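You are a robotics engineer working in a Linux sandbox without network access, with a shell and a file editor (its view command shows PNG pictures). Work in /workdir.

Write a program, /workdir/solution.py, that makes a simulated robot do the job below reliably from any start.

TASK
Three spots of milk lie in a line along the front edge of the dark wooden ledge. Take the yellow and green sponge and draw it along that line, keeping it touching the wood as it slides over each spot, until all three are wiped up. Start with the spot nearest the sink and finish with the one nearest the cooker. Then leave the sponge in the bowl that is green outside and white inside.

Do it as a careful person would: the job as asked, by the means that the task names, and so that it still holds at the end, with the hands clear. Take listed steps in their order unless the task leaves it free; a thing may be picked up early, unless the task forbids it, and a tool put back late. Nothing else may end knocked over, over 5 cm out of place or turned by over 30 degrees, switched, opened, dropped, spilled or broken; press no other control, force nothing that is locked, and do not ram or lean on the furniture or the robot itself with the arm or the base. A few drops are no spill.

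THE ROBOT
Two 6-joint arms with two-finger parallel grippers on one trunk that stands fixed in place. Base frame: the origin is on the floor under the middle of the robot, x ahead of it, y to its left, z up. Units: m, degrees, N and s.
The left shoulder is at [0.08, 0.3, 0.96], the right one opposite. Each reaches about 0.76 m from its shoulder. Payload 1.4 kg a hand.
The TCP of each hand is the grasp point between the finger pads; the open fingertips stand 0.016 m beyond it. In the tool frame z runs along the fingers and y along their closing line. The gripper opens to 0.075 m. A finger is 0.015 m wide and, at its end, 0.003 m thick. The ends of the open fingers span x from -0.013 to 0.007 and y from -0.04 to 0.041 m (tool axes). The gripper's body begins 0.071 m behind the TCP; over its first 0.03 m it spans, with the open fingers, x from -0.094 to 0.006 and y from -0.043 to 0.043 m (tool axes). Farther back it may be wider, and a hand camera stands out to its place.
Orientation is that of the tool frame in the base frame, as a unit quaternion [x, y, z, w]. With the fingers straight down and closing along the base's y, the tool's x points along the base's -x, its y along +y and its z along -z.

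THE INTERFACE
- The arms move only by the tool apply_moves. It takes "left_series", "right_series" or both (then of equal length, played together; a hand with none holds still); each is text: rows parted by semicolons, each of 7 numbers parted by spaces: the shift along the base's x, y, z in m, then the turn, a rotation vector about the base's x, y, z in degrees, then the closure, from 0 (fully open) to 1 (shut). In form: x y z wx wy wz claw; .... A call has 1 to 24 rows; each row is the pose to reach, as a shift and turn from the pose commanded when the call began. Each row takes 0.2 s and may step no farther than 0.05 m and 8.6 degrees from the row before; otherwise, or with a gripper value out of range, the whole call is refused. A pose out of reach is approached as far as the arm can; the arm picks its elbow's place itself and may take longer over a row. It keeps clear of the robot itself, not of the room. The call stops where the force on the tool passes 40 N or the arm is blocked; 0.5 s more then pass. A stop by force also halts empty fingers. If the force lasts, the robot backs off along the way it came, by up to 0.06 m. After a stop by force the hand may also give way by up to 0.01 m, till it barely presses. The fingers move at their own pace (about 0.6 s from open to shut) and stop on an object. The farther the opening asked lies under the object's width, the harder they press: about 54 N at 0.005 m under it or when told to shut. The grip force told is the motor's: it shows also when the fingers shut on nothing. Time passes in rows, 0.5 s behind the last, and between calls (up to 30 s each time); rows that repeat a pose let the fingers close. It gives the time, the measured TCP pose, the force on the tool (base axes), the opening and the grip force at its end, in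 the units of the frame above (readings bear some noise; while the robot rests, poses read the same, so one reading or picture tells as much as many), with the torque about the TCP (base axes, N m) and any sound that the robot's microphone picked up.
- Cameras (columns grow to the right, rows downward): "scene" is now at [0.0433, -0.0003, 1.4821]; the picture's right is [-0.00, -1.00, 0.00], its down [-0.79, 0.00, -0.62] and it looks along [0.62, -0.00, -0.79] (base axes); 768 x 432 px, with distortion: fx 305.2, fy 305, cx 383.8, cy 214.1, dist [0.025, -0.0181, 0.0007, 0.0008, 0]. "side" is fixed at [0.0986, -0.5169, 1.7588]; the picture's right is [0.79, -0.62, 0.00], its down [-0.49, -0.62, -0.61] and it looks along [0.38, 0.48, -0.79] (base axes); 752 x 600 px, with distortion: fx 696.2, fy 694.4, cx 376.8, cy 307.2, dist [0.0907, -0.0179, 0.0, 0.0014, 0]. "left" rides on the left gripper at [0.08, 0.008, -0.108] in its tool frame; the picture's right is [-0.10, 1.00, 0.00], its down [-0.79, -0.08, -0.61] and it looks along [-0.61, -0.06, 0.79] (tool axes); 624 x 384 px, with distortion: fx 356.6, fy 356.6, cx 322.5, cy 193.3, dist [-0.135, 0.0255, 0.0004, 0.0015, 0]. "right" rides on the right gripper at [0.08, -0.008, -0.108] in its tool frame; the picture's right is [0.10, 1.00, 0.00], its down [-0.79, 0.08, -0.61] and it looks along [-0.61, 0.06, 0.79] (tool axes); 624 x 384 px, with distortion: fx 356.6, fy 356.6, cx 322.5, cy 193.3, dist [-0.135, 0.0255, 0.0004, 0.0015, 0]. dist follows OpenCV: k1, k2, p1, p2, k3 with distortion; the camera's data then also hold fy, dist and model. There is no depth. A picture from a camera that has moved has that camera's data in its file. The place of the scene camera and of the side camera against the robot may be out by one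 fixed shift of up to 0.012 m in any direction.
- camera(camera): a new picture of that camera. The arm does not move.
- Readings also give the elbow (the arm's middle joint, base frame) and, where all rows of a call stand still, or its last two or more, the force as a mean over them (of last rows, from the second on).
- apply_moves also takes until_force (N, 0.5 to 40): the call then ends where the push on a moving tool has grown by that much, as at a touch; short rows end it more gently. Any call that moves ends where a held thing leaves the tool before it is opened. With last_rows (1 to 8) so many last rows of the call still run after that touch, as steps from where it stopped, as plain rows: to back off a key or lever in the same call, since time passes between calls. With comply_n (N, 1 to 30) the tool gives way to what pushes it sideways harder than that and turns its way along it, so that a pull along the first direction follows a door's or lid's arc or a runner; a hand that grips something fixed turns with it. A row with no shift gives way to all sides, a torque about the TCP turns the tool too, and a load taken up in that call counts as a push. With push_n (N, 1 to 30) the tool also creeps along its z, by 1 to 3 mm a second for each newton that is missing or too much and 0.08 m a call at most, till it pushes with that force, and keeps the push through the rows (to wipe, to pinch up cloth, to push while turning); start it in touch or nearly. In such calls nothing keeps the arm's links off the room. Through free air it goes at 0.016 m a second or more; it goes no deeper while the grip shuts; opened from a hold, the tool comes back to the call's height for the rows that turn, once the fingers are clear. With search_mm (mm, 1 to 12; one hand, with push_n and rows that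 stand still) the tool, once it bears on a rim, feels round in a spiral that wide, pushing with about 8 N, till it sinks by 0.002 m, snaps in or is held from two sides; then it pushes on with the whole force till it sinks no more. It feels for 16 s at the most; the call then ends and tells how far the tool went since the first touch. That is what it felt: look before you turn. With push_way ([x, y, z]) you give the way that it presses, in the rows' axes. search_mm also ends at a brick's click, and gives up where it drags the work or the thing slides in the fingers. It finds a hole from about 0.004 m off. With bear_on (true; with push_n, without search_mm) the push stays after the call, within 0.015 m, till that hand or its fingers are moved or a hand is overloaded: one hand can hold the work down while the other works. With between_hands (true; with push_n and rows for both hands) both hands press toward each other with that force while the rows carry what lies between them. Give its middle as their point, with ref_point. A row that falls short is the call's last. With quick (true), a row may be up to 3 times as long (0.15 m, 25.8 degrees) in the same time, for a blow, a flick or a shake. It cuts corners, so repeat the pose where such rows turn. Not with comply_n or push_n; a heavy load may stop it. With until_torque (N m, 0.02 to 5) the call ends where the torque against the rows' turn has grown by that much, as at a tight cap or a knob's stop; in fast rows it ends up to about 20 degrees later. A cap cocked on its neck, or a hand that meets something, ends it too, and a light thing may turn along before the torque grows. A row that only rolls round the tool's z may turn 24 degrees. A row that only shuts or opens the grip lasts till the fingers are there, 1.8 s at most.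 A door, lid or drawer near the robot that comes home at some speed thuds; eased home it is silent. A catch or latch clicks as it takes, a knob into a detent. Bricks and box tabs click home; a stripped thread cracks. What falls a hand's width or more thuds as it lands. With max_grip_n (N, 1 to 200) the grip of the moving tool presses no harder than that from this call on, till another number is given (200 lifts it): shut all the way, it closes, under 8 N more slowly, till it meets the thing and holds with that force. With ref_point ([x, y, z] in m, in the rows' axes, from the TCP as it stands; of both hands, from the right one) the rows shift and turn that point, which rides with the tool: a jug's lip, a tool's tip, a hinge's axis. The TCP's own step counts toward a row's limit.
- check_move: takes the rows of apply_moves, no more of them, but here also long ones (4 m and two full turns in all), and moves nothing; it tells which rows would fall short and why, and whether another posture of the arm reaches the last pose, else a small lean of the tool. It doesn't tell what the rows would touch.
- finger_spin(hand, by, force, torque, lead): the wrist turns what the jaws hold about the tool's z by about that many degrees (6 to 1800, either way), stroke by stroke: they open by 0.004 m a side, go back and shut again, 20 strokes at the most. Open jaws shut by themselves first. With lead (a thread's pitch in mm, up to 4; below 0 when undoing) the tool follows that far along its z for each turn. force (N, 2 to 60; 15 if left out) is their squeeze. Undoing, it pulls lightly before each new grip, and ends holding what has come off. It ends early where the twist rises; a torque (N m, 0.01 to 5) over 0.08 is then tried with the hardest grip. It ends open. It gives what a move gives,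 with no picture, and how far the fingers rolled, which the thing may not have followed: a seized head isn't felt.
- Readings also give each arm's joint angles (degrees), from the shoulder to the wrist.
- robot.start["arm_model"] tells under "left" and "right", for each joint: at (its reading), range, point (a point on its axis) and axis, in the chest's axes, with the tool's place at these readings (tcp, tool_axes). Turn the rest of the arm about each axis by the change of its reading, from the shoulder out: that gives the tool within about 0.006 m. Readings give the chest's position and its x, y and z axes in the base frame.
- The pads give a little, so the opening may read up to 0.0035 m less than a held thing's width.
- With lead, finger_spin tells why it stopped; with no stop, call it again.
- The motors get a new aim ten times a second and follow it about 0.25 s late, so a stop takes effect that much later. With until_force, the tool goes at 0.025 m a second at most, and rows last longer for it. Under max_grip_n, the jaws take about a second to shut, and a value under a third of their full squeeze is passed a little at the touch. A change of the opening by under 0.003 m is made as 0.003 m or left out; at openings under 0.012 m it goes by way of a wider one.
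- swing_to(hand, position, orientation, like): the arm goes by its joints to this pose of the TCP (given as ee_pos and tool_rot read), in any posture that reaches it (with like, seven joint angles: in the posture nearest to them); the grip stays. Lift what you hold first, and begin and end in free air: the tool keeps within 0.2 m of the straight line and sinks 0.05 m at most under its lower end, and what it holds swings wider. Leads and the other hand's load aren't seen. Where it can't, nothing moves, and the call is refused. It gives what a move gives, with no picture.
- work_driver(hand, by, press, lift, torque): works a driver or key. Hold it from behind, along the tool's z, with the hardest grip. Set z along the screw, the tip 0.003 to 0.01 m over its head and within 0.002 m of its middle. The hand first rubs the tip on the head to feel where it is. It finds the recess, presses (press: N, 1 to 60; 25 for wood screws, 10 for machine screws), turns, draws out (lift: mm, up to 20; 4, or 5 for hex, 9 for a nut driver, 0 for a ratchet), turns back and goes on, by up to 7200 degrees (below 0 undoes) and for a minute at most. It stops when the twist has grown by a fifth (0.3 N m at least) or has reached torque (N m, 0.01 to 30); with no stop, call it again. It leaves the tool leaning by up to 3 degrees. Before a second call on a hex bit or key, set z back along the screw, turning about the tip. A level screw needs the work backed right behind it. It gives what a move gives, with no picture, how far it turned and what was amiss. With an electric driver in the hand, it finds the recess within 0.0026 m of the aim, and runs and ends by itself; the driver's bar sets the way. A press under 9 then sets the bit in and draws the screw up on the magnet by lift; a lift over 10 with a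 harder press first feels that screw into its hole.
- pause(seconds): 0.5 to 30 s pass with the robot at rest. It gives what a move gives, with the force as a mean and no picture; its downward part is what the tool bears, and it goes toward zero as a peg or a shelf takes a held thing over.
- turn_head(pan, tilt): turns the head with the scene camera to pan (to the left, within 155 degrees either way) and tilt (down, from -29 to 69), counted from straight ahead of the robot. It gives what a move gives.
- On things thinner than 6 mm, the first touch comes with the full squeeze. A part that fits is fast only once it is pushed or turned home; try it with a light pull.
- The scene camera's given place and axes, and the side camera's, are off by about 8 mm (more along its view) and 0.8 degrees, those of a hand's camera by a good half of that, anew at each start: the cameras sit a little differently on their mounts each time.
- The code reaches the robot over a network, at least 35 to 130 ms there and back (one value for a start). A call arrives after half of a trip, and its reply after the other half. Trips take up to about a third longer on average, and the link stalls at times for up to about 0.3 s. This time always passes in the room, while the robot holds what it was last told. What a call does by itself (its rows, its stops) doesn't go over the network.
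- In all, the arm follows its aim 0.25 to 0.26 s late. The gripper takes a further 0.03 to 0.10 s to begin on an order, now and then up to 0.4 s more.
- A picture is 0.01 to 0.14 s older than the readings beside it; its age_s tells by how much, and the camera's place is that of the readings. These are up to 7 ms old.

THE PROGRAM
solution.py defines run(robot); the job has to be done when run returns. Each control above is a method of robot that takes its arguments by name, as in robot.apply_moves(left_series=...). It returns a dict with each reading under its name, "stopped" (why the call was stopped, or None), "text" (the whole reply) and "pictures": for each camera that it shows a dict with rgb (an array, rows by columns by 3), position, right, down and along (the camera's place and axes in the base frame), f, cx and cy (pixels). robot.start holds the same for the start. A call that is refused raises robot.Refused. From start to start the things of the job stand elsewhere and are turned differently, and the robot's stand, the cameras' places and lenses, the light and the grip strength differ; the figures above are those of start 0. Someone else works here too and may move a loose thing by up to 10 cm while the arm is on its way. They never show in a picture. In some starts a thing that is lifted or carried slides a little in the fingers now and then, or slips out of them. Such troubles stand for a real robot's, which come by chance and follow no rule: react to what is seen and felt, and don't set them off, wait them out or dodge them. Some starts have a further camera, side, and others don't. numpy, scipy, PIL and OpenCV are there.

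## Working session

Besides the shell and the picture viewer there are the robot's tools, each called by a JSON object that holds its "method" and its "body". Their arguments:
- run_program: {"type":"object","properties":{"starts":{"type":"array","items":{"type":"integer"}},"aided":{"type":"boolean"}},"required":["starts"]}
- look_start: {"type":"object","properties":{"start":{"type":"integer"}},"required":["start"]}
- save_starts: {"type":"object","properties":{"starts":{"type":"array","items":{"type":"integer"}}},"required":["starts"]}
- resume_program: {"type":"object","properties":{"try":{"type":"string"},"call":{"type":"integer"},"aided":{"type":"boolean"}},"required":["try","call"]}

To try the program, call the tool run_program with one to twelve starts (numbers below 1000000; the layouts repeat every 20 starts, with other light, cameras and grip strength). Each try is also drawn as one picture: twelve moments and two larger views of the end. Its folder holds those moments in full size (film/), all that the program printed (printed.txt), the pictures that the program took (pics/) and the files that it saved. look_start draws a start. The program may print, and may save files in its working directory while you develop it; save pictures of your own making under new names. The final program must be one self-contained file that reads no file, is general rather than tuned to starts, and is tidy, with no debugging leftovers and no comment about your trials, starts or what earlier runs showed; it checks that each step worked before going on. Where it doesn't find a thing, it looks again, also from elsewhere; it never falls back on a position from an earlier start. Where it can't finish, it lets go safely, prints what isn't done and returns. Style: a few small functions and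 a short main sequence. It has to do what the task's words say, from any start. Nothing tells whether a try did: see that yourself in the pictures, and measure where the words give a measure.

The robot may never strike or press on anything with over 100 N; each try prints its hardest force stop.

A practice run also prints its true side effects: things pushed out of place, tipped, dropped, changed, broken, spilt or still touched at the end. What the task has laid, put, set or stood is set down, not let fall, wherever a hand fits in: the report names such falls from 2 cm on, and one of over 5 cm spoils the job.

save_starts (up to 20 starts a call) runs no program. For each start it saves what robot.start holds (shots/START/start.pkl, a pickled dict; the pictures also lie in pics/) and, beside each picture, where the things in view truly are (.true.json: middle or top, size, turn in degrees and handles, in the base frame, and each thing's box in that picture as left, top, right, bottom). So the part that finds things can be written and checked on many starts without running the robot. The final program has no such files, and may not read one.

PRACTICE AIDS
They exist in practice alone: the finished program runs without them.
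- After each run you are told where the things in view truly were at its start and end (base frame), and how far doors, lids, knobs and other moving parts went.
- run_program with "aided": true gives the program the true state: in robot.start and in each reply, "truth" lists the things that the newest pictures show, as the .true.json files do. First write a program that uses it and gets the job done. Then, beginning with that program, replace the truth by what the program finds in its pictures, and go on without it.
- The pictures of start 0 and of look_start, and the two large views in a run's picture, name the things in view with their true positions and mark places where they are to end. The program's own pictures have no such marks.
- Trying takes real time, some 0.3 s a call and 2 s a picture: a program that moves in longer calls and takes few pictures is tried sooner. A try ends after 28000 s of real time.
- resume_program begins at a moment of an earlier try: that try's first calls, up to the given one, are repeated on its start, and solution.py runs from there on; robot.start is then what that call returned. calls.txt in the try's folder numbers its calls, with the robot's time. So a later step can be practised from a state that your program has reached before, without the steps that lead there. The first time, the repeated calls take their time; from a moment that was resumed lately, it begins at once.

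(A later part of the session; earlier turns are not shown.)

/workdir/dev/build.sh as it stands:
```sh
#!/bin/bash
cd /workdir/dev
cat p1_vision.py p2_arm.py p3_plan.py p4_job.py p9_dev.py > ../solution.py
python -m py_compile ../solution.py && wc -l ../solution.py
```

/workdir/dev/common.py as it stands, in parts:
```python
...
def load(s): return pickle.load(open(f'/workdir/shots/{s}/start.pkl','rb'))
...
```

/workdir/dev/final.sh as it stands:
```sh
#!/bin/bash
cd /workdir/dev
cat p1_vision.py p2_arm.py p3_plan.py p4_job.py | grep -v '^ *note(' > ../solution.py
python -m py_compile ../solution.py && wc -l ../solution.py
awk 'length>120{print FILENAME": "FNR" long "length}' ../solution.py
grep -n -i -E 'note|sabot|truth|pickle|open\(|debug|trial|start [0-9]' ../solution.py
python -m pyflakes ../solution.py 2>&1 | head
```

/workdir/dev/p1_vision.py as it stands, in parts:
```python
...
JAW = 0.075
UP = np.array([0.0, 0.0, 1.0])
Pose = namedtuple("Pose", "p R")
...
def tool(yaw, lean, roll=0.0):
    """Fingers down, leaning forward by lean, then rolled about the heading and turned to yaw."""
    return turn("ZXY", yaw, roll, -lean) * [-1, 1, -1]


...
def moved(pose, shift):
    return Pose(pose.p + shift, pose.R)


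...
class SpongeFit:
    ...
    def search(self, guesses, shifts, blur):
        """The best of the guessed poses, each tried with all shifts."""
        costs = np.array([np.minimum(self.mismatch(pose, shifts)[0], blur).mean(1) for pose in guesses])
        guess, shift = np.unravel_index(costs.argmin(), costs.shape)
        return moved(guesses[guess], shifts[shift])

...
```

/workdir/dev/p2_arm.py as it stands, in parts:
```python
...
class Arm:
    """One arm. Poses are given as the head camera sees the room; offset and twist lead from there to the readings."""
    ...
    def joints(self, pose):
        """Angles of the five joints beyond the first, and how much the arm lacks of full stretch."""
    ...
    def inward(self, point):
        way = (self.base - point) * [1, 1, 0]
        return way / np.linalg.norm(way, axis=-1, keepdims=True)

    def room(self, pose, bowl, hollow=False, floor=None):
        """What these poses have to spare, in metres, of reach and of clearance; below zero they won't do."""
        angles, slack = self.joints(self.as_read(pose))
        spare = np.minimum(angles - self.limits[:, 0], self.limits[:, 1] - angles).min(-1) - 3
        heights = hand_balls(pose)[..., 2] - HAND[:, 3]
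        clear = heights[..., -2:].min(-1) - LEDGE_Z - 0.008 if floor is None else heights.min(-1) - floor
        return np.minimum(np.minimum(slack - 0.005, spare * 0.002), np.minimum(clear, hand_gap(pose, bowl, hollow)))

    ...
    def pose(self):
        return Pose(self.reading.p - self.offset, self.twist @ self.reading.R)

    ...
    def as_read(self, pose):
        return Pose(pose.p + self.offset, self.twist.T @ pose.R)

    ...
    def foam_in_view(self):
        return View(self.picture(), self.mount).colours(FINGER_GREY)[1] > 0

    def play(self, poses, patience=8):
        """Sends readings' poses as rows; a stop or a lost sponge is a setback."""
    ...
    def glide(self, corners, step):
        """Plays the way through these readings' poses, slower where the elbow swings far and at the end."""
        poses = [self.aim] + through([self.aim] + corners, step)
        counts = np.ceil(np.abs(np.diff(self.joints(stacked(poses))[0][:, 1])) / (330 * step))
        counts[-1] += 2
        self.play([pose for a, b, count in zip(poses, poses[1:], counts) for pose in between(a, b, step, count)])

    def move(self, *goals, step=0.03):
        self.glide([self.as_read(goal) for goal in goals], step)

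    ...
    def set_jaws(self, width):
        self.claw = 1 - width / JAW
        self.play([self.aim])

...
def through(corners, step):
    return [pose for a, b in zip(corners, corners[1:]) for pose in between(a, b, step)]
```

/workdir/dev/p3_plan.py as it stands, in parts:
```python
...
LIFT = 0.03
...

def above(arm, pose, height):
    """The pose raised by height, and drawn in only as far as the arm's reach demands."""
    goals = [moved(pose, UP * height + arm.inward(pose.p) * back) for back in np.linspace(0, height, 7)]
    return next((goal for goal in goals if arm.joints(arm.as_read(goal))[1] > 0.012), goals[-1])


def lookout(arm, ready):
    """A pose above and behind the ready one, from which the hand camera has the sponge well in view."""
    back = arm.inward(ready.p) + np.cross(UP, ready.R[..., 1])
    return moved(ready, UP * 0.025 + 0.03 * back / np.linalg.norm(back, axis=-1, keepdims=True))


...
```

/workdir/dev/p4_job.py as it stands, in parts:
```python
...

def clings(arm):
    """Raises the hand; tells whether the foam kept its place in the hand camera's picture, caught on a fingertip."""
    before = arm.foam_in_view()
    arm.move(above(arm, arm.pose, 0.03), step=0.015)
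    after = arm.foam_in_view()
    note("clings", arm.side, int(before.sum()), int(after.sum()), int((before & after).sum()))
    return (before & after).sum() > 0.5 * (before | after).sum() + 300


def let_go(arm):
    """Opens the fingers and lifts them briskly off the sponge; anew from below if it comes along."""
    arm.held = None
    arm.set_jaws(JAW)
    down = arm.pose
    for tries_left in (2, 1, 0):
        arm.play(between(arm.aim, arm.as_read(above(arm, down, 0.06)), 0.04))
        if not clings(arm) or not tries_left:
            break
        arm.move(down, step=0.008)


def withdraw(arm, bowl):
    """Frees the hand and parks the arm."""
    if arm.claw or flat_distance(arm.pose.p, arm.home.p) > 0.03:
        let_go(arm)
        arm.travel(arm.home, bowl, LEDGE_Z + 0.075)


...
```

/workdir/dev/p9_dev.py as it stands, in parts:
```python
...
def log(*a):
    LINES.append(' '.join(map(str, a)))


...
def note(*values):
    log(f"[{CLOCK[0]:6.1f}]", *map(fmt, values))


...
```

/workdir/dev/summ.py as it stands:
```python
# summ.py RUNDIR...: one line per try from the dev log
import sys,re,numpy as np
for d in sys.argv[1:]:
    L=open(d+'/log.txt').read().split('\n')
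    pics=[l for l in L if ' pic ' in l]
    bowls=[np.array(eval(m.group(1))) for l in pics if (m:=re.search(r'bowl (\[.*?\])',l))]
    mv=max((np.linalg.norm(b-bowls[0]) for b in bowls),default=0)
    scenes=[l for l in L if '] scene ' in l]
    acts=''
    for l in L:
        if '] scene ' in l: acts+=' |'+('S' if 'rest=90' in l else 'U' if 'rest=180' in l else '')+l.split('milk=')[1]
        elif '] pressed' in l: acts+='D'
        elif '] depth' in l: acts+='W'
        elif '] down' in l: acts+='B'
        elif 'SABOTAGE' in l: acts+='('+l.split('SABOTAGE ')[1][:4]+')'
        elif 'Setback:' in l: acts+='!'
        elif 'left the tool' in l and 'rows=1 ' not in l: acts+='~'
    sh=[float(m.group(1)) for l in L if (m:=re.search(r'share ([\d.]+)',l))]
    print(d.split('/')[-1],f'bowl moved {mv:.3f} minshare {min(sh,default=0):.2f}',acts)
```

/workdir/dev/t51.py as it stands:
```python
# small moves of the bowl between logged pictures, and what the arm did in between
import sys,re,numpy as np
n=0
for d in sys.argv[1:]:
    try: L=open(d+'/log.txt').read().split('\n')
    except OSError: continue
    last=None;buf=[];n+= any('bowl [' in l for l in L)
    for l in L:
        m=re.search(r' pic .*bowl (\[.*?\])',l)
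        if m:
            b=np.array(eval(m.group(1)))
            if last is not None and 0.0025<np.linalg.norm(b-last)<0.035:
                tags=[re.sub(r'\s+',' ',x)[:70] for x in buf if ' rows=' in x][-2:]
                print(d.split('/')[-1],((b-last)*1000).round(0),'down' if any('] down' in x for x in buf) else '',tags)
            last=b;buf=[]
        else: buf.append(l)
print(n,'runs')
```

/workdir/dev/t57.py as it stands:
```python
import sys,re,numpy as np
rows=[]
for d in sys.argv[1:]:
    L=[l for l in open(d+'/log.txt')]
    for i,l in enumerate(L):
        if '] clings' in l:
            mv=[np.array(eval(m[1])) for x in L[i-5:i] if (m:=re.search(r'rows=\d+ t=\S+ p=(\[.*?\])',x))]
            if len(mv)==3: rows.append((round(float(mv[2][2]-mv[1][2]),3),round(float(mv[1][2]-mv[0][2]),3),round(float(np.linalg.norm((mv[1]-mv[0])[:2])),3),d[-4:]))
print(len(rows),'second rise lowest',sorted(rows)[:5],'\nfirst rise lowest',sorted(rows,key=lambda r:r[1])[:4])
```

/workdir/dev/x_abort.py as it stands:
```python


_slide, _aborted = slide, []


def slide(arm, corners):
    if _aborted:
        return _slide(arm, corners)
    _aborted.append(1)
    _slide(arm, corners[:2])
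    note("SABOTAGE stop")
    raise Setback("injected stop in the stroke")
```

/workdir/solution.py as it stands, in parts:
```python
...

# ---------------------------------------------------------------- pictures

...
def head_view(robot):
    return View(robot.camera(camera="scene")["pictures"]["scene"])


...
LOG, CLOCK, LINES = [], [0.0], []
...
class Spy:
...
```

```bash
cd /workdir/dev; grep -n -m1 -B12 -A34 'left the tool' ../runs/051_start238/log.txt | sed 's/stopped in row/ROW/; s/(left hand).*//' | cut -c1-150; echo; grep -n -B12 -A9 -m1 '7363 5992\|9300 7035\|5869 4932' ../runs/051_start224/log.txt | cut -c1-170
```

```text
49-         #33 l rows=22 t=47.4 p=[0.4807, -0.0572, 0.9957] ang=[-50.5  45.7   0.3] F=[-6.9, 5.9, -3.4] w=0.075 gf=0.0  
50-         #34 pic 11 left sponge [0.507, -0.119, 0.926] yaw -51 top 0.942 bowl [0.678, -0.261, 0.944]
51-[  47.4] sight offset [-15.1 -22.5   7.6] twist [2.2 1.8 2.6] share 0.986 left pose=[ 0.4958 -0.0347  0.9881] ang=[-47.9  42.8   0.4] lag=[0.5 2.9 
52-         #35 l rows=6 t=49.5 p=[0.4849, -0.0998, 0.977] ang=[-53.7  47.5   0.2] F=[-6.3, 5.4, -2.3] w=0.075 gf=0.2  
53-         #36 l rows=3 t=50.6 p=[0.4861, -0.1034, 0.9761] ang=[-53.7  47.7   0.2] F=[-4.4, 4.5, -1.4] w=0.075 gf=0.1  
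54-         #37 pic 12 left sponge [0.507, -0.119, 0.926] yaw -51 top 0.942 bowl [0.678, -0.261, 0.944]
55-[  50.6] sight offset [-16.2 -22.1   8.4] twist [2.4 1.9 1.9] share 0.893 left pose=[ 0.5023 -0.0813  0.9677] ang=[-51.8  44.7   0.2] lag=[-0.7  4.
56-         #38 pic 13 scene sponge [0.507, -0.119, 0.926] yaw -51 top 0.942 bowl [0.678, -0.261, 0.944]
57-         #39 l rows=7 t=53.1 p=[0.5059, -0.1278, 0.946] ang=[-53.5  48.2   0. ] F=[-6.0, 6.5, -0.6] w=0.075 gf=0.0  
58-[  53.1] entered left pose=[ 0.5221 -0.1057  0.9376] ang=[-51.6  45.2  -0. ] lag=[-0.1  2.5  4.3] F=[-6.0, 6.5, -0.6] w=0.075 gf=0.0
59-         #40 l rows=3 t=54.2 p=[0.5059, -0.1278, 0.946] ang=[-53.7  48.3  -0. ] F=[-6.0, 5.7, -1.4] w=0.075 gf=0.0  
60-         #41 l rows=3 t=55.4 p=[0.5061, -0.1287, 0.9426] ang=[-53.5  48.1   0.1] F=[-5.8, 5.3, -0.8] w=0.075 gf=0.1  
61:         #42 l rows=1 t=56.9 p=[0.509, -0.132, 0.9481] ang=[-53.2  49.4   0.3] F=[9.8, -7.5, 2.8] w=0.0264 gf=15.7 ROW 1 
62-         #43 l rows=1 t=58.3 p=[0.5081, -0.1319, 0.9465] ang=[-53.3  49.1   0.3] F=[-5.9, 4.9, -0.2] w=0.0336 gf=10.3  
63-         #44 l rows=3 t=59.1 p=[0.509, -0.1317, 0.9489] ang=[-53.2  49.4   0.4] F=[1.6, -1.3, 1.2] w=0.0344 gf=9.5 ROW 1 
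64-         #45 l rows=2 t=59.9 p=[0.5057, -0.1295, 0.958] ang=[-53.2  48.5   0.3] F=[1.2, 0.0, -0.3] w=0.0344 gf=9.7 ROW 2 
65-         #46 l rows=1 t=60.7 p=[0.5056, -0.1286, 0.96] ang=[-53.1  48.2   0.2] F=[-6.5, 7.3, -3.0] w=0.0344 gf=9.1  
66-         #47 l rows=5 t=62.2 p=[0.4838, -0.1087, 0.9614] ang=[-53.1  46.6  -0.2] F=[5.6, -5.3, 0.8] w=0.0344 gf=9.6  
67-         #48 l rows=4 t=63.5 p=[0.4843, -0.1101, 0.971] ang=[-53.3  47.   -0.1] F=[-2.0, 1.4, -3.0] w=0.0344 gf=9.3  
68-[  63.5] lane 0.095 5
69-         travel left corners 1 gap 0.153 ends 0.165 load 0.128 room 0.014
70-         #49 l rows=9 t=65.9 p=[0.6252, -0.0025, 0.9782] ang=[-28.1  53.2  -1.2] F=[-9.9, 4.2, -2.3] w=0.0344 gf=9.8  
71-         #50 l rows=18 t=70.1 p=[0.5442, 0.3713, 0.9694] ang=[-1.9 46.6 -2.3] F=[5.2, 0.9, 0.2] w=0.0344 gf=9.5  
72-         #51 l rows=4 t=71.4 p=[0.5409, 0.3709, 0.955] ang=[-1.9 46.4 -2.3] F=[3.5, -0.1, 1.2] w=0.0344 gf=9.5  
73-         #52 pic 14 scene sponge [0.538, 0.366, 0.938] yaw -1 top 0.958 bowl [0.678, -0.261, 0.944]
74-[  71.4] align [ 0.004 -0.01   0.   ] believed [0.5611 0.393  0.9408]
75-         #53 l rows=6 t=73.2 p=[0.5383, 0.3801, 0.9447] ang=[-1.8 47.2 -2.5] F=[1.0, 0.5, 1.9] w=0.0344 gf=9.3  
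76-         #54 l rows=2 t=75.2 p=[0.5397, 0.3792, 0.9433] ang=[-1.9 47.7 -2.4] F=[0.4, -0.3, 2.4] w=0.0324 gf=12.9 ROW 2 
77-         #55 l rows=2 t=76.1 p=[0.5391, 0.3803, 0.943] ang=[-2.  47.6 -2.5] F=[-0.9, -0.7, 0.4] w=0.0344 gf=9.3 ROW 2 
78-         #56 l rows=2 t=78.2 p=[0.5398, 0.379, 0.9443] ang=[-2.4 48.1 -2.7] F=[0.5, 0.0, 0.5] w=0.0336 gf=9.8 ROW 2 
79-         #57 l rows=2 t=79.5 p=[0.5397, 0.3807, 0.9436] ang=[-2.2 48.  -2.4] F=[0.4, -0.4, 2.4] w=0.034 gf=9.0 ROW 2 
80-         #58 l rows=2 t=80.8 p=[0.5401, 0.3802, 0.9441] ang=[-2.4 48.1 -2.6] F=[-0.1, -0.4, 0.4] w=0.0346 gf=10.1 ROW 2 
81-         #59 l rows=2 t=82.4 p=[0.5405, 0.3797, 0.9438] ang=[-2.4 48.3 -2.5] F=[-0.3, -0.1, -0.2] w=0.0344 gf=9.2 ROW 2 
82-         #60 l rows=2 t=83.9 p=[0.5406, 0.381, 0.944] ang=[-2.4 48.4 -2.6] F=[-5.3, -1.3, -0.3] w=0.0342 gf=8.5 ROW 2 
83-         #61 l rows=2 t=84.9 p=[0.5404, 0.3799, 0.9434] ang=[-2.1 48.1 -2.1] F=[0.9, 0.4, 1.5] w=0.0342 gf=9.0 ROW 2 
84-         #62 l rows=2 t=86.0 p=[0.5409, 0.3809, 0.9443] ang=[-2.3 48.4 -2.2] F=[0.2, -0.8, -0.4] w=0.0336 gf=10.2 ROW 2 
85-[  86.0] Setback: ROW 2 
86-         travel left corners 2 gap 0.165 ends 0.165 load 0.135 room 0.026
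87-         #63 l rows=21 t=90.8 p=[0.4831, -0.1074, 0.9736] ang=[-52.4  48.2  -0.1] F=[-6.3, 6.1, -2.9] w=0.0344 gf=9.6  
88-         #64 l rows=5 t=92.3 p=[0.5069, -0.1286, 0.9549] ang=[-52.6  48.3   0. ] F=[-7.1, 6.3, -2.8] w=0.0344 gf=9.2  
89-         #65 l rows=3 t=93.9 p=[0.5074, -0.1297, 0.9466] ang=[-52.7  48.5   0. ] F=[0.4, -0.5, 1.3] w=0.0344 gf=9.7 ROW 3 
90-         #66 l rows=2 t=95.2 p=[0.507, -0.1291, 0.949] ang=[-52.9  48.4  -0.1] F=[0.3, -0.6, -0.2] w=0.0344 gf=9.4 ROW 2 
91-         #67 l rows=2 t=96.1 p=[0.5068, -0.1297, 0.9482] ang=[-53.   48.5   0.2] F=[0.0, -0.2, 1.1] w=0.0344 gf=9.3  
92-         #68 l rows=3 t=97.9 p=[0.5088, -0.1315, 0.9457] ang=[-53.   49.4   0.3] F=[0.0, -0.6, 1.9] w=0.0336 gf=10.6 ROW 3 
93-         #69 l rows=3 t=99.8 p=[0.5076, -0.1316, 0.9461] ang=[-53.3  49.    0.3] F=[-1.0, 1.1, 1.6] w=0.0344 gf=9.5 ROW 3 
94-         #70 l rows=3 t=101.1 p=[0.5088, -0.1322, 0.9448] ang=[-53.4  49.5   0.3] F=[-1.4, 0.8, 1.6] w=0.0336 gf=10.5 ROW 3 
95-         #71 l rows=3 t=102.6 p=[0.5092, -0.1326, 0.9474] ang=[-53.1  49.8   0.5] F=[10.1, -6.9, 2.9] w=0.0344 gf=9.7 ROW 3 

130-[ 121.8] Setback: injected stop in the stroke
131-         travel left corners 2 gap 0.135 ends 0.135 load 0.097 room 0.015
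132-         #86 l rows=17 t=125.8 p=[0.4741, -0.1087, 0.9529] ang=[-38.4  41.3  -2.7] F=[-9.7, 11.3, -3.5] w=0.0343 gf=10.1  
133-         #87 l rows=6 t=127.6 p=[0.4955, -0.1313, 0.9351] ang=[-38.3  41.5  -2.7] F=[-11.0, 12.1, -3.7] w=0.0343 gf=10.7  
134-         #88 l rows=3 t=128.8 p=[0.4983, -0.1333, 0.9317] ang=[-38.5  42.1  -2.8] F=[4.3, -4.9, 4.6] w=0.0345 gf=10.7  
135-         #89 l rows=4 t=130.2 p=[0.5012, -0.1308, 0.9307] ang=[-38.6  42.1  -3.3] F=[1.7, -2.8, 3.9] w=0.0345 gf=11.1  
136-         #90 l rows=4 t=131.5 p=[0.5032, -0.1289, 0.931] ang=[-39.3  42.2  -3.8] F=[-9.3, 8.0, -1.4] w=0.0343 gf=11.0  
137-         #91 l rows=1 t=133.4 p=[0.5021, -0.1308, 0.9325] ang=[-39.7  42.4  -4.1] F=[-4.1, 3.3, -1.1] w=0.0744 gf=0.0  
138-         #92 l rows=2 t=134.3 p=[0.4716, -0.1168, 0.9692] ang=[-40.2  38.9  -5.4] F=[-0.4, -0.2, -2.6] w=0.0744 gf=0.0  
139-         #93 pic 25 left sponge [0.503, -0.135, 0.926] yaw -39 top 0.942 bowl [0.619, -0.294, 0.944]
140-         #94 l rows=4 t=135.8 p=[0.4532, -0.1137, 0.9815] ang=[-40.4  36.2  -6.7] F=[7.2, -6.1, 2.4] w=0.0744 gf=0.1  
141-         #95 pic 26 left sponge [0.503, -0.135, 0.926] yaw -39 top 0.942 bowl [0.619, -0.294, 0.944]
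142:[ 135.8] clings left 9300 7035 6143
143-         #96 l rows=13 t=139.1 p=[0.4911, -0.14, 0.9495] ang=[-40.4  42.3  -5.7] F=[-2.1, 0.1, 5.5] w=0.0744 gf=0.1  
144-         #97 l rows=2 t=140.1 p=[0.4696, -0.1182, 0.9714] ang=[-40.3  39.   -5.6] F=[10.6, -11.2, 3.1] w=0.0744 gf=0.0  
145-         #98 pic 27 left sponge [0.514, -0.145, 0.926] yaw -40 top 0.942 bowl [0.619, -0.294, 0.944]
146-         #99 l rows=4 t=141.6 p=[0.45, -0.1142, 0.9834] ang=[-40.9  36.   -7. ] F=[-3.0, 4.4, -3.1] w=0.0744 gf=0.0  
147-         #100 pic 28 left sponge [0.514, -0.145, 0.926] yaw -40 top 0.942 bowl [0.619, -0.294, 0.944]
148-[ 141.6] clings left 7363 5992 5366
149-         #101 l rows=13 t=144.9 p=[0.4889, -0.14, 0.9449] ang=[-40.4  41.4  -6.1] F=[-8.6, 7.3, 1.5] w=0.0744 gf=0.2  
150-         #102 l rows=2 t=145.8 p=[0.4701, -0.1193, 0.971] ang=[-40.1  38.8  -5.9] F=[3.0, -3.8, -0.1] w=0.0744 gf=0.0  
151-         #103 pic 29 left sponge [0.528, -0.161, 0.926] yaw -43 top 0.942 bowl [0.619, -0.294, 0.944]
```

```bash
cd /workdir/dev; cat > t58.py <<'E'
import sys,re,numpy as np
out=[]
for d in sys.argv[1:]:
    try: L=[l for l in open(d+'/log.txt')]
    except OSError: continue
    for i,l in enumerate(L):
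        if m:=re.search(r'\] clings (\w+) (\d+) (\d+) (\d+)',l):
            a,b,c=map(int,m.groups()[1:]);z=[eval(k[1])[2] for x in L[i-4:i] if (k:=re.search(r'sponge (\[.*?\])',x))]
            mv=[np.array(eval(k[1])) for x in L[i-4:i] if (k:=re.search(r'rows=\d+ t=\S+ p=(\[.*?\])',x))]
            if c>0.4*(a+b-c) and c>300: out.append((round(c/(a+b-c),2),a,b,d[-12:],m[1][0],z,(mv[-1]-mv[-2]).round(3).tolist() if len(mv)>1 else ''))
for o in sorted(out,reverse=True): print(*o)
E
python t58.py ../runs/04[4-9]_* ../runs/05*_*; ls -d ../runs/04[4-6]_*
```

```text
0.95 3491 3486 /048_start90 l [0.926, 0.926] [0.0, -0.001, 0.0]
0.93 2959 2877 /048_start90 l [0.926, 0.926] [-0.0, -0.0, -0.001]
0.89 3217 3399 /048_start90 l [0.926, 0.926] [0.0, -0.0, -0.002]
0.86 18935 17715 050_start238 l [0.943, 0.943] [-0.003, 0.001, -0.001]
0.84 19029 18348 050_start238 l [0.943, 0.942] [-0.003, 0.0, -0.005]
0.83 8647 9781 050_start238 l [0.926, 0.926] [-0.003, 0.002, -0.013]
0.73 11168 9584 047_start203 l [0.941, 0.965] [-0.0, -0.0, 0.025]
0.67 7363 5992 051_start224 l [0.926, 0.926] [-0.02, 0.004, 0.012]
0.64 4531 4680 049_start227 l [0.926, 0.926] [0.0, 0.0, 0.0]
0.6 9300 7035 051_start224 l [0.926, 0.926] [-0.018, 0.003, 0.012]
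0.59 5869 4932 051_start224 l [0.926, 0.926] [-0.021, 0.004, 0.015]
0.54 1865 1846 049_start225 l [0.926, 0.926] [-0.001, 0.001, 0.002]
0.52 8634 6560 051_start230 l [0.926, 0.926] [-0.016, -0.003, 0.018]
0.49 682 649 049_start234 r [0.926, 0.926] [-0.0, 0.0, 0.0]
0.47 10444 9349 050_start239 l [0.926, 0.926] [-0.001, 0.0, 0.002]
0.45 13369 7310 051_start244 l [0.929, 0.926] [-0.019, 0.003, 0.014]
0.43 5774 9358 050_start237 l [0.926, 0.926] [-0.004, -0.003, 0.014]
../runs/044_start0
../runs/044_start17
../runs/044_start2
../runs/044_start9
../runs/045_start10
../runs/045_start14
../runs/045_start2
../runs/045_start20
../runs/045_start5
../runs/045_start9
../runs/046_start14
../runs/046_start16
../runs/046_start20
../runs/046_start5
../runs/046_start6
../runs/046_start9
```

```bash
cd /workdir/dev; python - <<'E'
s=open('p3_plan.py').read()
a=s.index('def above');b=s.index('def lookout')
s=s[:a]+'''def above(arm, pose, height):
    """The pose raised by height, and drawn in only as far as the arm's reach demands."""
    goals = [moved(pose, UP * height + arm.inward(pose.p) * back) for back in np.linspace(0, 1.5 * height, 10)]
    return next((goal for goal in goals if arm.room(goal, None) > 0.008), goals[-1])


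'''+s[b:]
open('p3_plan.py','w').write(s)
s=open('p4_job.py').read()
a=s.index('def clings');b=s.index('def withdraw')
s=s[:a]+'''def clings(arm):
    """Raises the hand; tells whether the foam kept its place in the hand camera's picture, caught on a fingertip."""
    before, low = arm.foam_in_view(), arm.pose.p[2]
    arm.glide([moved(arm.aim, UP * LIFT)], 0.015)
    after = arm.foam_in_view()
    note("clings", arm.side, int(before.sum()), int(after.sum()), int((before & after).sum()))
    return arm.pose.p[2] > low + LIFT / 2 and (before & after).sum() > 0.5 * (before | after).sum() + 300


def let_go(arm):
    """Opens the fingers and lifts them briskly off the sponge; anew from below if it comes along."""
    arm.held = None
    arm.set_jaws(JAW)
    down = arm.pose
    off = above(arm, down, 0.06)
    free_to_rise = moved(above(arm, off, LIFT), UP * -LIFT)
    for tries_left in (2, 1, 0):
        arm.play(through([arm.aim, arm.as_read(off), arm.as_read(free_to_rise)], 0.04))
        if not clings(arm) or not tries_left:
            break
        arm.move(off, down, step=0.008)


'''+s[b:]
open('p4_job.py','w').write(s)
E
./build.sh; cat > t59.py <<'E'
import sys,pickle,numpy as np
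sys.path.insert(0,'/workdir');from solution import *
log=pickle.load(open('../runs/051_start224/log.pkl','rb'))
class R: start=log[0]
a=Arm(R,'left');print(a.limits.round(0).tolist())
for p,ang in (([0.5021,-0.1308,0.9325],[-39.7,42.4,-4.1]),([0.4994,-0.1376,0.9408],[-55.1,47.4,-2.1]),([0.5712,0.0562,0.9679],[-23,38,-1.2]),([0.45,0.01,0.94],[0,34,0]),([0.307,0.301,0.885],[0,0,0])):
    d=Pose(np.array(p),tool(*ang));o=above(a,d,0.06);t=above(a,o,0.03)
    for q in (d,o,t): j,s=a.joints(q);print((q.p-d.p).round(3),j.round(0),round(s,3),round(a.room(q,None),3))
    print()
E
python t59.py
```

```text
1178 ../solution.py
[[-88.0, 118.0], [-12.0, 161.0], [-74.0, 102.0], [-88.0, 88.0], [-117.0, 119.0]]
[0. 0. 0.] [55. 29. 54. -0.  6.] 0.016 0.011
[-0.021  0.021  0.06 ] [46. 30. 61. -0.  6.] 0.018 0.013
[-0.032  0.031  0.09 ] [44. 28. 65. -0.  6.] 0.016 0.011

[0. 0. 0.] [ 51.  37.  46. -11.   7.] 0.027 0.021
[-0.014  0.014  0.06 ] [ 46.  32.  56. -11.   7.] 0.019 0.014
[-0.025  0.025  0.09 ] [ 43.  30.  61. -11.   7.] 0.017 0.012

[0. 0. 0.] [44. 38. 60.  1.  3.] 0.029 0.024
[-0.018  0.009  0.06 ] [42. 27. 72.  1.  3.] 0.015 0.01
[-0.041  0.019  0.09 ] [37. 29. 76.  1.  3.] 0.017 0.012

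[0. 0. 0.] [31. 63. 59. 22. 36.] 0.075 0.055
[0.   0.   0.06] [32. 48. 73. 22. 36.] 0.044 0.039
[0.   0.   0.09] [34. 37. 82. 22. 36.] 0.026 0.021

[0. 0. 0.] [  8. 104.  68.   0.   0.] 0.199 0.062
[0.   0.   0.06] [ 5. 94. 81.  0.  0.] 0.164 0.035
[0.   0.   0.09] [ 4. 88. 88.  0.  0.] 0.144 0.021
```

```bash
cd /workdir/dev; cat x_cling.py; grep -B9 -A8 '11168 9584' ../runs/047_start203/log.txt | cut -c1-150
```

```text
def run(robot):
    import types
    spy = Spy(robot)
    side = "right" if robot.start["right_ee_pos"][0] > 0.38 else "left"
    name, down = {"right": ("031_start1020", [0.4506, -0.0986, 0.9259]), "left": ("031_start131", [0.4817, -0.1481, 0.9436])}[side]
    arm = Arm(types.SimpleNamespace(start=START[side]), side)
    arm.robot, arm.reply = spy, robot.start
    arm.aim = arm.reading
    down = Pose(np.array(down), arm.reading.R)
    back = moved(down, UP * 0.008 - down.R[:, 2] * 0.065)
    for _ in range(3):
        c = clings(arm)
        print("clings", c)
        if not c:
            break
        arm.move(back, down, step=0.008)
        arm.move(back, step=0.008)
    head_view(spy)
    print("\n".join(l[:170] for l in LINES))
         #58 l rows=3 t=77.0 p=[0.4049, 0.0504, 0.9368] ang=[-0.2 43.   4.5] F=[0.2, -2.3, 2.1] w=0.034 gf=9.1  
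         #59 l rows=3 t=78.2 p=[0.4056, 0.0497, 0.9337] ang=[-0.3 43.3  4.2] F=[1.8, -2.7, 3.7] w=0.0342 gf=9.1  
         #60 l rows=3 t=79.3 p=[0.4066, 0.0502, 0.9314] ang=[-0.2 43.7  4. ] F=[1.7, -2.6, 3.4] w=0.0342 gf=10.3  
         #61 l rows=3 t=80.5 p=[0.4061, 0.0506, 0.9309] ang=[-0.3 44.1  3.9] F=[2.3, -2.6, 2.9] w=0.0342 gf=10.3  
         #62 l rows=1 t=81.9 p=[0.4036, 0.0546, 0.9276] ang=[ 0.  43.7  4.3] F=[-0.3, -0.6, 1.6] w=0.0748 gf=0.0  
         #63 l rows=2 t=82.9 p=[0.4038, 0.054, 0.9807] ang=[-0.1 43.2  5. ] F=[2.2, -2.9, -1.0] w=0.075 gf=0.1  
         #64 pic 15 left sponge [0.405, 0.046, 0.941] yaw -7 top 0.968 bowl [0.456, -0.15, 0.944]
         #65 l rows=4 t=84.3 p=[0.4036, 0.0539, 1.006] ang=[-0.3 43.   5.3] F=[-1.1, 1.3, -2.5] w=0.075 gf=0.1  
         #66 pic 16 left sponge [0.406, 0.046, 0.965] yaw -8 top 0.993 bowl [0.456, -0.15, 0.944]
[  84.3] clings left 11168 9584 8738
         #67 l rows=13 t=87.5 p=[0.4044, 0.0542, 0.9335] ang=[ 0.  44.1  4.1] F=[0.2, -0.1, 2.7] w=0.0748 gf=0.0  
         #68 l rows=2 t=88.5 p=[0.4032, 0.0555, 0.9804] ang=[ 0.  43.2  5. ] F=[-0.9, 0.7, -2.9] w=0.0748 gf=0.1  
         #69 pic 17 left sponge [0.4, 0.036, 0.926] yaw 1 top 0.942 bowl [0.456, -0.15, 0.944]
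         #70 l rows=4 t=89.9 p=[0.403, 0.0556, 1.0055] ang=[-0.  42.9  5.3] F=[-0.5, 1.5, -3.2] w=0.0748 gf=0.0  
         #71 pic 18 left sponge [0.4, 0.036, 0.926] yaw 1 top 0.942 bowl [0.456, -0.15, 0.944]
[  89.9] clings left 1089 711 1
         #72 l rows=19 t=94.3 p=[0.2566, 0.4911, 1.0144] ang=[29.4 20.4  0. ] F=[-2.8, -4.3, -5.3] w=0.0748 gf=0.0  
         #74 pic 19 scene sponge [0.4, 0.036, 0.926] yaw 1 top 0.942 bowl [0.456, -0.15, 0.944]
```

```bash
cd /workdir/dev; cat > x_cling2.py <<'E'


def run(robot):
    import types
    spy = Spy(robot)
    start = pickle.load(open("/workdir/runs/047_start203/log.pkl", "rb"))[0] if "arm_model" not in robot.start or True else None
    arm = Arm(types.SimpleNamespace(start=start), "left")
    arm.robot, arm.reply = spy, robot.start
    arm.aim = moved(arm.reading, UP * -0.008)
    let_go(arm)
    head_view(spy)
    print("\n".join(l[:150] for l in LINES))
E
./build.sh; python - <<'E'
import pickle,base64,zlib
s=pickle.load(open('/workdir/runs/047_start203/log.pkl','rb'))[0]
s={k:v for k,v in s.items() if k!='truth'};s['pictures']={'left':s['pictures']['left']}
b=base64.b64encode(zlib.compress(pickle.dumps(s))).decode()
t=open('x_cling2.py').read()
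t=t.replace('''pickle.load(open("/workdir/runs/047_start203/log.pkl", "rb"))[0] if "arm_model" not in robot.start or True else None''','pickle.loads(__import__("zlib").decompress(__import__("base64").b64decode(BLOB)))')
open('../solution.py','a').write('\nBLOB = "%s"\n'%b+t)
E
```

```text
1178 ../solution.py
```

{"method": "resume_program", "body": {"try": "047_start203", "call": 61, "aided": true}}

```text
start 203: the program ran to its end; ended at 85 s after 6 calls; force stops 0; side effects: none; picture: runs/052_start203/film.png
truly, at the start (base frame, m): sponge middle [0.533, 0.037, 0.926]; cereal bowl middle [0.456, -0.15, 0.944], turned 68.0 degrees; spinach leaf middle [0.672, -0.467, 0.979], turned 10.0 degrees; spinach leaf middle [0.679, -0.48, 0.98], turned -169.0 degrees; spinach leaf middle [0.691, -0.464, 0.948], turned 135.0 degrees; spinach leaf middle [0.691, -0.468, 0.954], turned 171.0 degrees; spinach leaf middle [0.689, -0.44, 0.971], turned -47.0 degrees; spinach leaf middle [0.686, -0.46, 0.968], turned -41.0 degrees; spinach leaf middle [0.693, -0.429, 0.977], turned -42.0 degrees; spinach leaf middle [0.7, -0.423, 0.964], turned 161.0 degrees; spinach leaf middle [0.68, -0.512, 0.974], turned -140.0 degrees; spinach leaf middle [0.692, -0.524, 0.967], turned -154.0 degrees; spinach leaf middle [0.708, -0.424, 0.969], turned -26.0 degrees; spinach leaf middle [0.718, -0.417, 0.955], turned 122.0 degrees; spinach leaf middle [0.717, -0.408, 0.973], turned 107.0 degrees; spinach leaf middle [0.718, -0.415, 0.975], turned 104.0 degrees
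truly, at the end (base frame, m): sponge middle [0.4, 0.053, 0.926]; cereal bowl middle [0.456, -0.15, 0.944], turned 68.0 degrees; salt canister spout middle [0.672, 0.086, 1.047], turned to -0.0 degrees (shut 0.0, open 60.0); seasoning jar flip lid middle [0.643, 0.188, 1.04], turned to -0.0 degrees (shut 0.0, open 150.0); seasoning jar middle [0.643, 0.188, 0.973], turned -20.0 degrees; salt canister middle [0.68, 0.105, 0.979], turned -24.0 degrees; table fork middle [0.732, -0.032, 0.956], turned -50.0 degrees; black plastic bowl middle [0.757, -0.062, 0.939], turned -90.0 degrees; spinach leaf middle [0.672, -0.467, 0.979], turned 10.0 degrees; spinach leaf middle [0.679, -0.48, 0.98], turned -169.0 degrees; spinach leaf middle [0.689, -0.44, 0.971], turned -47.0 degrees; spinach leaf middle [0.68, -0.512, 0.974], turned -140.0 degrees; spinach leaf middle [0.686, -0.46, 0.968], turned -41.0 degrees; spinach leaf middle [0.693, -0.429, 0.977], turned -42.0 degrees; spinach leaf middle [0.691, -0.468, 0.954], turned 171.0 degrees; spinach leaf middle [0.691, -0.464, 0.948], turned 135.0 degrees
truly, parts that move: seasoning jar flip lid turns from 0 (shut) to 150 (open) degrees: -0 at the start, -0 to -0 on the way, -0 at the end; salt canister spout turns from 0 (shut) to 60 (open) degrees: -0 at the start, -0 to -0 on the way, -0 at the end
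         #1 l rows=1 t=82.4 p=[0.4036, 0.0544, 0.9274] ang=[ 0.  43.7  4.3] F=[-0.6, -0.2, 1.0] w=0.0748 gf=0.1  
         #2 l rows=3 t=83.6 p=[0.3963, 0.0599, 0.9802] ang=[-0.5 41.9  5.5] F=[0.0, 0.4, -2.3] w=0.0748 gf=0.0  
         #3 pic 0 left sponge [0.4, 0.053, 0.926] yaw -3 top 0.942 bowl [0.456, -0.15, 0.944]
         #4 l rows=5 t=85.2 p=[0.3964, 0.0597, 1.009] ang=[-0.5 41.6  5.6] F=[0.3, 0.6, -1.6] w=0.0748 gf=0.0  
         #5 pic 1 left sponge [0.4, 0.053, 0.926] yaw -3 top 0.942 bowl [0.456, -0.15, 0.944]
[  85.2] clings left 1164 928 8
         #6 pic 2 scene sponge [0.4, 0.053, 0.926] yaw -3 top 0.942 bowl [0.456, -0.15, 0.944]
```

```bash
cd /workdir/dev; ./build.sh; cat x_abort.py >> ../solution.py
```

```text
1178 ../solution.py
```

{"method": "run_program", "body": {"starts": [224,238,90,244,250,256], "aided": true}}

```text
start 224: the program ran to its end; ended at 275 s after 194 calls; force stops 0; side effects: none; picture: runs/053_start224/film.png
truly, at the start (base frame, m): sponge middle [0.631, -0.108, 0.926]; cereal bowl middle [0.619, -0.294, 0.944], turned 89.0 degrees
truly, at the end (base frame, m): sponge middle [0.625, -0.296, 0.951]; cereal bowl middle [0.619, -0.294, 0.944], turned 89.0 degrees
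truly, parts that move: salt canister spout turns from 0 (shut) to 60 (open) degrees: -0 at the start, -0 to -0 on the way, -0 at the end; seasoning jar flip lid turns from 0 (shut) to 150 (open) degrees: -0 at the start, -0 to -0 on the way, -0 at the end
Setback: the sponge is too far for this grip
Setback: the sponge is too far for this grip
Setback: injected stop in the stroke

start 238: the program ran to its end; ended at 240 s after 175 calls; force stops 0; side effects: none; picture: runs/053_start238/film.png
truly, at the start (base frame, m): sponge middle [0.51, -0.151, 0.926]; cereal bowl middle [0.678, -0.261, 0.944], turned 82.0 degrees
truly, at the end (base frame, m): sponge middle [0.682, -0.261, 0.951]; cereal bowl middle [0.678, -0.261, 0.944], turned 82.0 degrees
truly, parts that move: salt canister spout turns from 0 (shut) to 60 (open) degrees: -0 at the start, -0 to -0 on the way, -0 at the end; seasoning jar flip lid turns from 0 (shut) to 150 (open) degrees: -0 at the start, -0 to -0 on the way, -0 at the end
Setback: injected stop in the stroke

start 90: the program ran to its end; ended at 229 s after 160 calls; force stops 0; side effects: none; picture: runs/053_start90/film.png
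truly, at the start (base frame, m): sponge middle [0.495, -0.034, 0.926]; cereal bowl middle [0.668, -0.113, 0.944], turned -10.0 degrees
truly, at the end (base frame, m): sponge middle [0.671, -0.112, 0.951]; cereal bowl middle [0.666, -0.114, 0.944], turned -7.0 degrees
truly, parts that move: salt canister spout turns from 0 (shut) to 60 (open) degrees: -0 at the start, -0 to -0 on the way, -0 at the end; seasoning jar flip lid turns from 0 (shut) to 150 (open) degrees: -0 at the start, -0 to -0 on the way, -0 at the end
Setback: the sponge is too far for this grip
Setback: injected stop in the stroke

start 244: the program ran to its end; ended at 244 s after 164 calls; force stops 0; side effects: none; picture: runs/053_start244/film.png
truly, at the start (base frame, m): sponge middle [0.631, -0.108, 0.926]; cereal bowl middle [0.619, -0.294, 0.944], turned 89.0 degrees
truly, at the end (base frame, m): sponge middle [0.622, -0.297, 0.951]; cereal bowl middle [0.619, -0.294, 0.944], turned 89.0 degrees
truly, parts that move: salt canister spout turns from 0 (shut) to 60 (open) degrees: -0 at the start, -0 to -0 on the way, -0 at the end; seasoning jar flip lid turns from 0 (shut) to 150 (open) degrees: -0 at the start, -0 to -0 on the way, -0 at the end
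Setback: injected stop in the stroke

start 250: the program ran to its end; ended at 209 s after 153 calls; force stops 0; side effects: none; picture: runs/053_start250/film.png
truly, at the start (base frame, m): sponge middle [0.495, -0.034, 0.926]; cereal bowl middle [0.668, -0.113, 0.944], turned -10.0 degrees
truly, at the end (base frame, m): sponge middle [0.674, -0.117, 0.952]; cereal bowl middle [0.666, -0.116, 0.944], turned -7.0 degrees
truly, parts that move: salt canister spout turns from 0 (shut) to 60 (open) degrees: -0 at the start, -0 to -0 on the way, -0 at the end; seasoning jar flip lid turns from 0 (shut) to 150 (open) degrees: -0 at the start, -0 to -0 on the way, -0 at the end
Setback: injected stop in the stroke

start 256: the program ran to its end; ended at 269 s after 190 calls; force stops 0; side effects: none; picture: runs/053_start256/film.png
truly, at the start (base frame, m): sponge middle [0.486, -0.133, 0.926]; cereal bowl middle [0.665, -0.276, 0.944], turned -81.0 degrees; spinach leaf middle [0.796, 0.272, 0.918], turned -69.0 degrees; seasoning jar middle [0.743, 0.088, 0.973], turned -20.0 degrees; seasoning jar flip lid middle [0.743, 0.088, 1.04], turned to -0.0 degrees (shut 0.0, open 150.0)
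truly, at the end (base frame, m): sponge middle [0.668, -0.273, 0.951]; cereal bowl middle [0.665, -0.276, 0.944], turned -81.0 degrees
truly, parts that move: seasoning jar flip lid turns from 0 (shut) to 150 (open) degrees: -0 at the start, -0 to -0 on the way, -0 at the end; salt canister spout turns from 0 (shut) to 60 (open) degrees: -0 at the start, -0 to -0 on the way, -0 at the end
Setback: the sponge is too far for this grip
Setback: injected stop in the stroke
```

```bash
cd /workdir/dev; python summ.py ../runs/053_*; python t51.py ../runs/053_*; python t58.py ../runs/053_*; python t57.py ../runs/053_*
```

```text
053_start224 bowl moved 0.000 minshare 0.85  |3! |3D |3! |3W(stop)! |3~W |0B |0
053_start238 bowl moved 0.000 minshare 0.90  |3D |3W(stop)! |3W |0B |0
053_start244 bowl moved 0.000 minshare 0.79  |3D |3W(stop)! |3W |0B |0
053_start250 bowl moved 0.004 minshare 0.96  |3W(stop)! |3W |0B |0
053_start256 bowl moved 0.000 minshare 0.94  |3 |3! |3W(stop)! |2W |0B |0
053_start90 bowl moved 0.002 minshare 0.95  |3! |3W(stop)! |3W |0B |0
053_start250 [-2. -3.  0.] down [' #146 r rows=1 t=200.0 p=[0.6772, -0.1132, 0.9742] ang=[15.7 60.1 3.3]', ' #147 r rows=3 t=201.2 p=[0.6689, -0.1149, 1.0228] ang=[15.7 58.9 3.3]']
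6 runs
38 second rise lowest [(0.027, 0.058, 0.008, 't256'), (0.029, 0.056, 0.001, 't250'), (0.029, 0.056, 0.002, 't238'), (0.029, 0.057, 0.001, 't244'), (0.029, 0.057, 0.002, 't244')] 
first rise lowest [(0.042, 0.039, 0.034, 'rt90'), (0.04, 0.042, 0.035, 't244'), (0.04, 0.044, 0.041, 't238'), (0.036, 0.044, 0.047, 't250')]
```

```bash
cd /workdir/dev; ./final.sh; python - <<'E'
import ast,re
src=open('/workdir/solution.py').read();t=ast.parse(src)
names=[n.name for n in ast.walk(t) if isinstance(n,(ast.FunctionDef,ast.ClassDef))]
names+=[x.id for n in t.body if isinstance(n,ast.Assign) for tt in n.targets for x in ast.walk(tt) if isinstance(x,ast.Name)]
print('unused:',[n for n in names if len(re.findall(r'\b'+n+r'\b',src))<2])
print('longest:',sorted(((n.end_lineno-n.lineno+1,n.name) for n in ast.walk(t) if isinstance(n,ast.FunctionDef)),reverse=True)[:6])
E
grep -n '#' ../solution.py | grep -v -- '-----' | cut -c1-150; sed -n '/^def take/,/^def align/p' ../solution.py
```

```text
1008 ../solution.py
python3.13: No module named pyflakes
unused: ['run']
longest: [(26, 'find_bowl'), (22, 'run'), (21, 'refine'), (20, 'fetch'), (18, 'travel'), (18, 'play')]
17:PAD_Z = 0.0085           # where the green pad begins, above the sponge's middle
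24:Sponge = namedtuple("Sponge", "p yaw rest")      # p: on the ledge under its middle; rest: its roll, 0 with the pad up
219:        may_be_pad[labels[0]] = True             # its foam may lie beyond the picture's top
391:# Balls (x, y, z, radius) in the tool frame that cover the open hand: first its fingertips, last its camera.
515:            if "left the tool" not in stopped or not patience:       # foam that gives way can pass for leaving
540:            if miss @ earlier < 0:               # it overshot, as it does near full stretch
596:Grip = namedtuple("Grip", "p R ready cost")      # the tool's pose against the lying sponge; arrays hold many
597:Held = namedtuple("Held", "grip sponge")         # with the sponge as it lay when it was taken
746:SQUEEZE = 0.5            # the share of its width that the gripped sponge keeps
747:PRESS = 0.011            # how far the wiping arm aims below where the wood stops it
796:        if arm.lag[2] < 0.01:                    # with more, a finger may have landed on the sponge
812:    trim = arm.inward(press.p) * 0.018           # a pressing arm gives way outward
def take(arm, held, scene):
    """Pinches the sponge and lifts it."""
    for _ in range(3):
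        grasp = approach(arm, held, scene)
        arm.move(grasp, step=0.01)
        if arm.lag[2] < 0.01:                    # with more, a finger may have landed on the sponge
            break
    arm.settle(grasp)
    arm.set_jaws(SQUEEZE * sponge_size(held.sponge.rest)[1])
    if not arm.gripping:
        raise Setback("the fingers did not get the sponge")
    arm.held, arm.first_force, arm.first_offset = held, arm.grip_force, arm.offset
    arm.move(moved(grasp, UP * 0.015))
    arm.settle(raised(arm, grasp))


def drag(arm, held, place, yaw, scene):
    """Slides the sponge to the place under both fingertips."""
    press = approach(arm, held, scene)
    arm.set_jaws(0.055)
    arm.move(press, step=0.008)
    trim = arm.inward(press.p) * 0.018           # a pressing arm gives way outward
    arm.move(moved(press, trim), moved(hand_at(held.grip, place, yaw), trim), step=0.008)
    arm.move(moved(arm.pose, UP * 0.015), step=0.015)


def clings(arm):
    """Raises the hand; tells whether the foam kept its place in the hand camera's picture, caught on a fingertip."""
    before, low = arm.foam_in_view(), arm.pose.p[2]
    arm.glide([moved(arm.aim, UP * LIFT)], 0.015)
    after = arm.foam_in_view()
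    return arm.pose.p[2] > low + LIFT / 2 and (before & after).sum() > 0.5 * (before | after).sum() + 300


def let_go(arm):
    """Opens the fingers and lifts them briskly off the sponge; anew from below if it comes along."""
    arm.held = None
    arm.set_jaws(JAW)
    down = arm.pose
    off = above(arm, down, 0.06)
    free_to_rise = moved(above(arm, off, LIFT), UP * -LIFT)
    for tries_left in (2, 1, 0):
        arm.play(through([arm.aim, arm.as_read(off), arm.as_read(free_to_rise)], 0.04))
        if not clings(arm) or not tries_left:
            break
        arm.move(off, down, step=0.008)


def withdraw(arm, bowl):
    """Frees the hand and parks the arm."""
    if arm.claw or flat_distance(arm.pose.p, arm.home.p) > 0.03:
        let_go(arm)
        arm.travel(arm.home, bowl, LEDGE_Z + 0.075)


def lay(arm, place, yaw, bowl):
    """Sets the held sponge down on the ledge and parks the arm."""
    down = hand_at(arm.held.grip, place, yaw)
    arm.travel(raised(arm, down), bowl, LEDGE_Z + 0.015)
    try:
        arm.move(moved(down, UP * 0.01), step=0.015)
        arm.settle(down)
    finally:
        withdraw(arm, bowl)


def align(arm):
```

```bash
cd /workdir/dev; cp ../solution.py old/final_c.py; mkdir -p old/c053; cp p[1-4]*.py old/c053/; md5sum ../solution.py
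```

```text
dc9725bd92be866d713b5bea7dc1973a  ../solution.py
```

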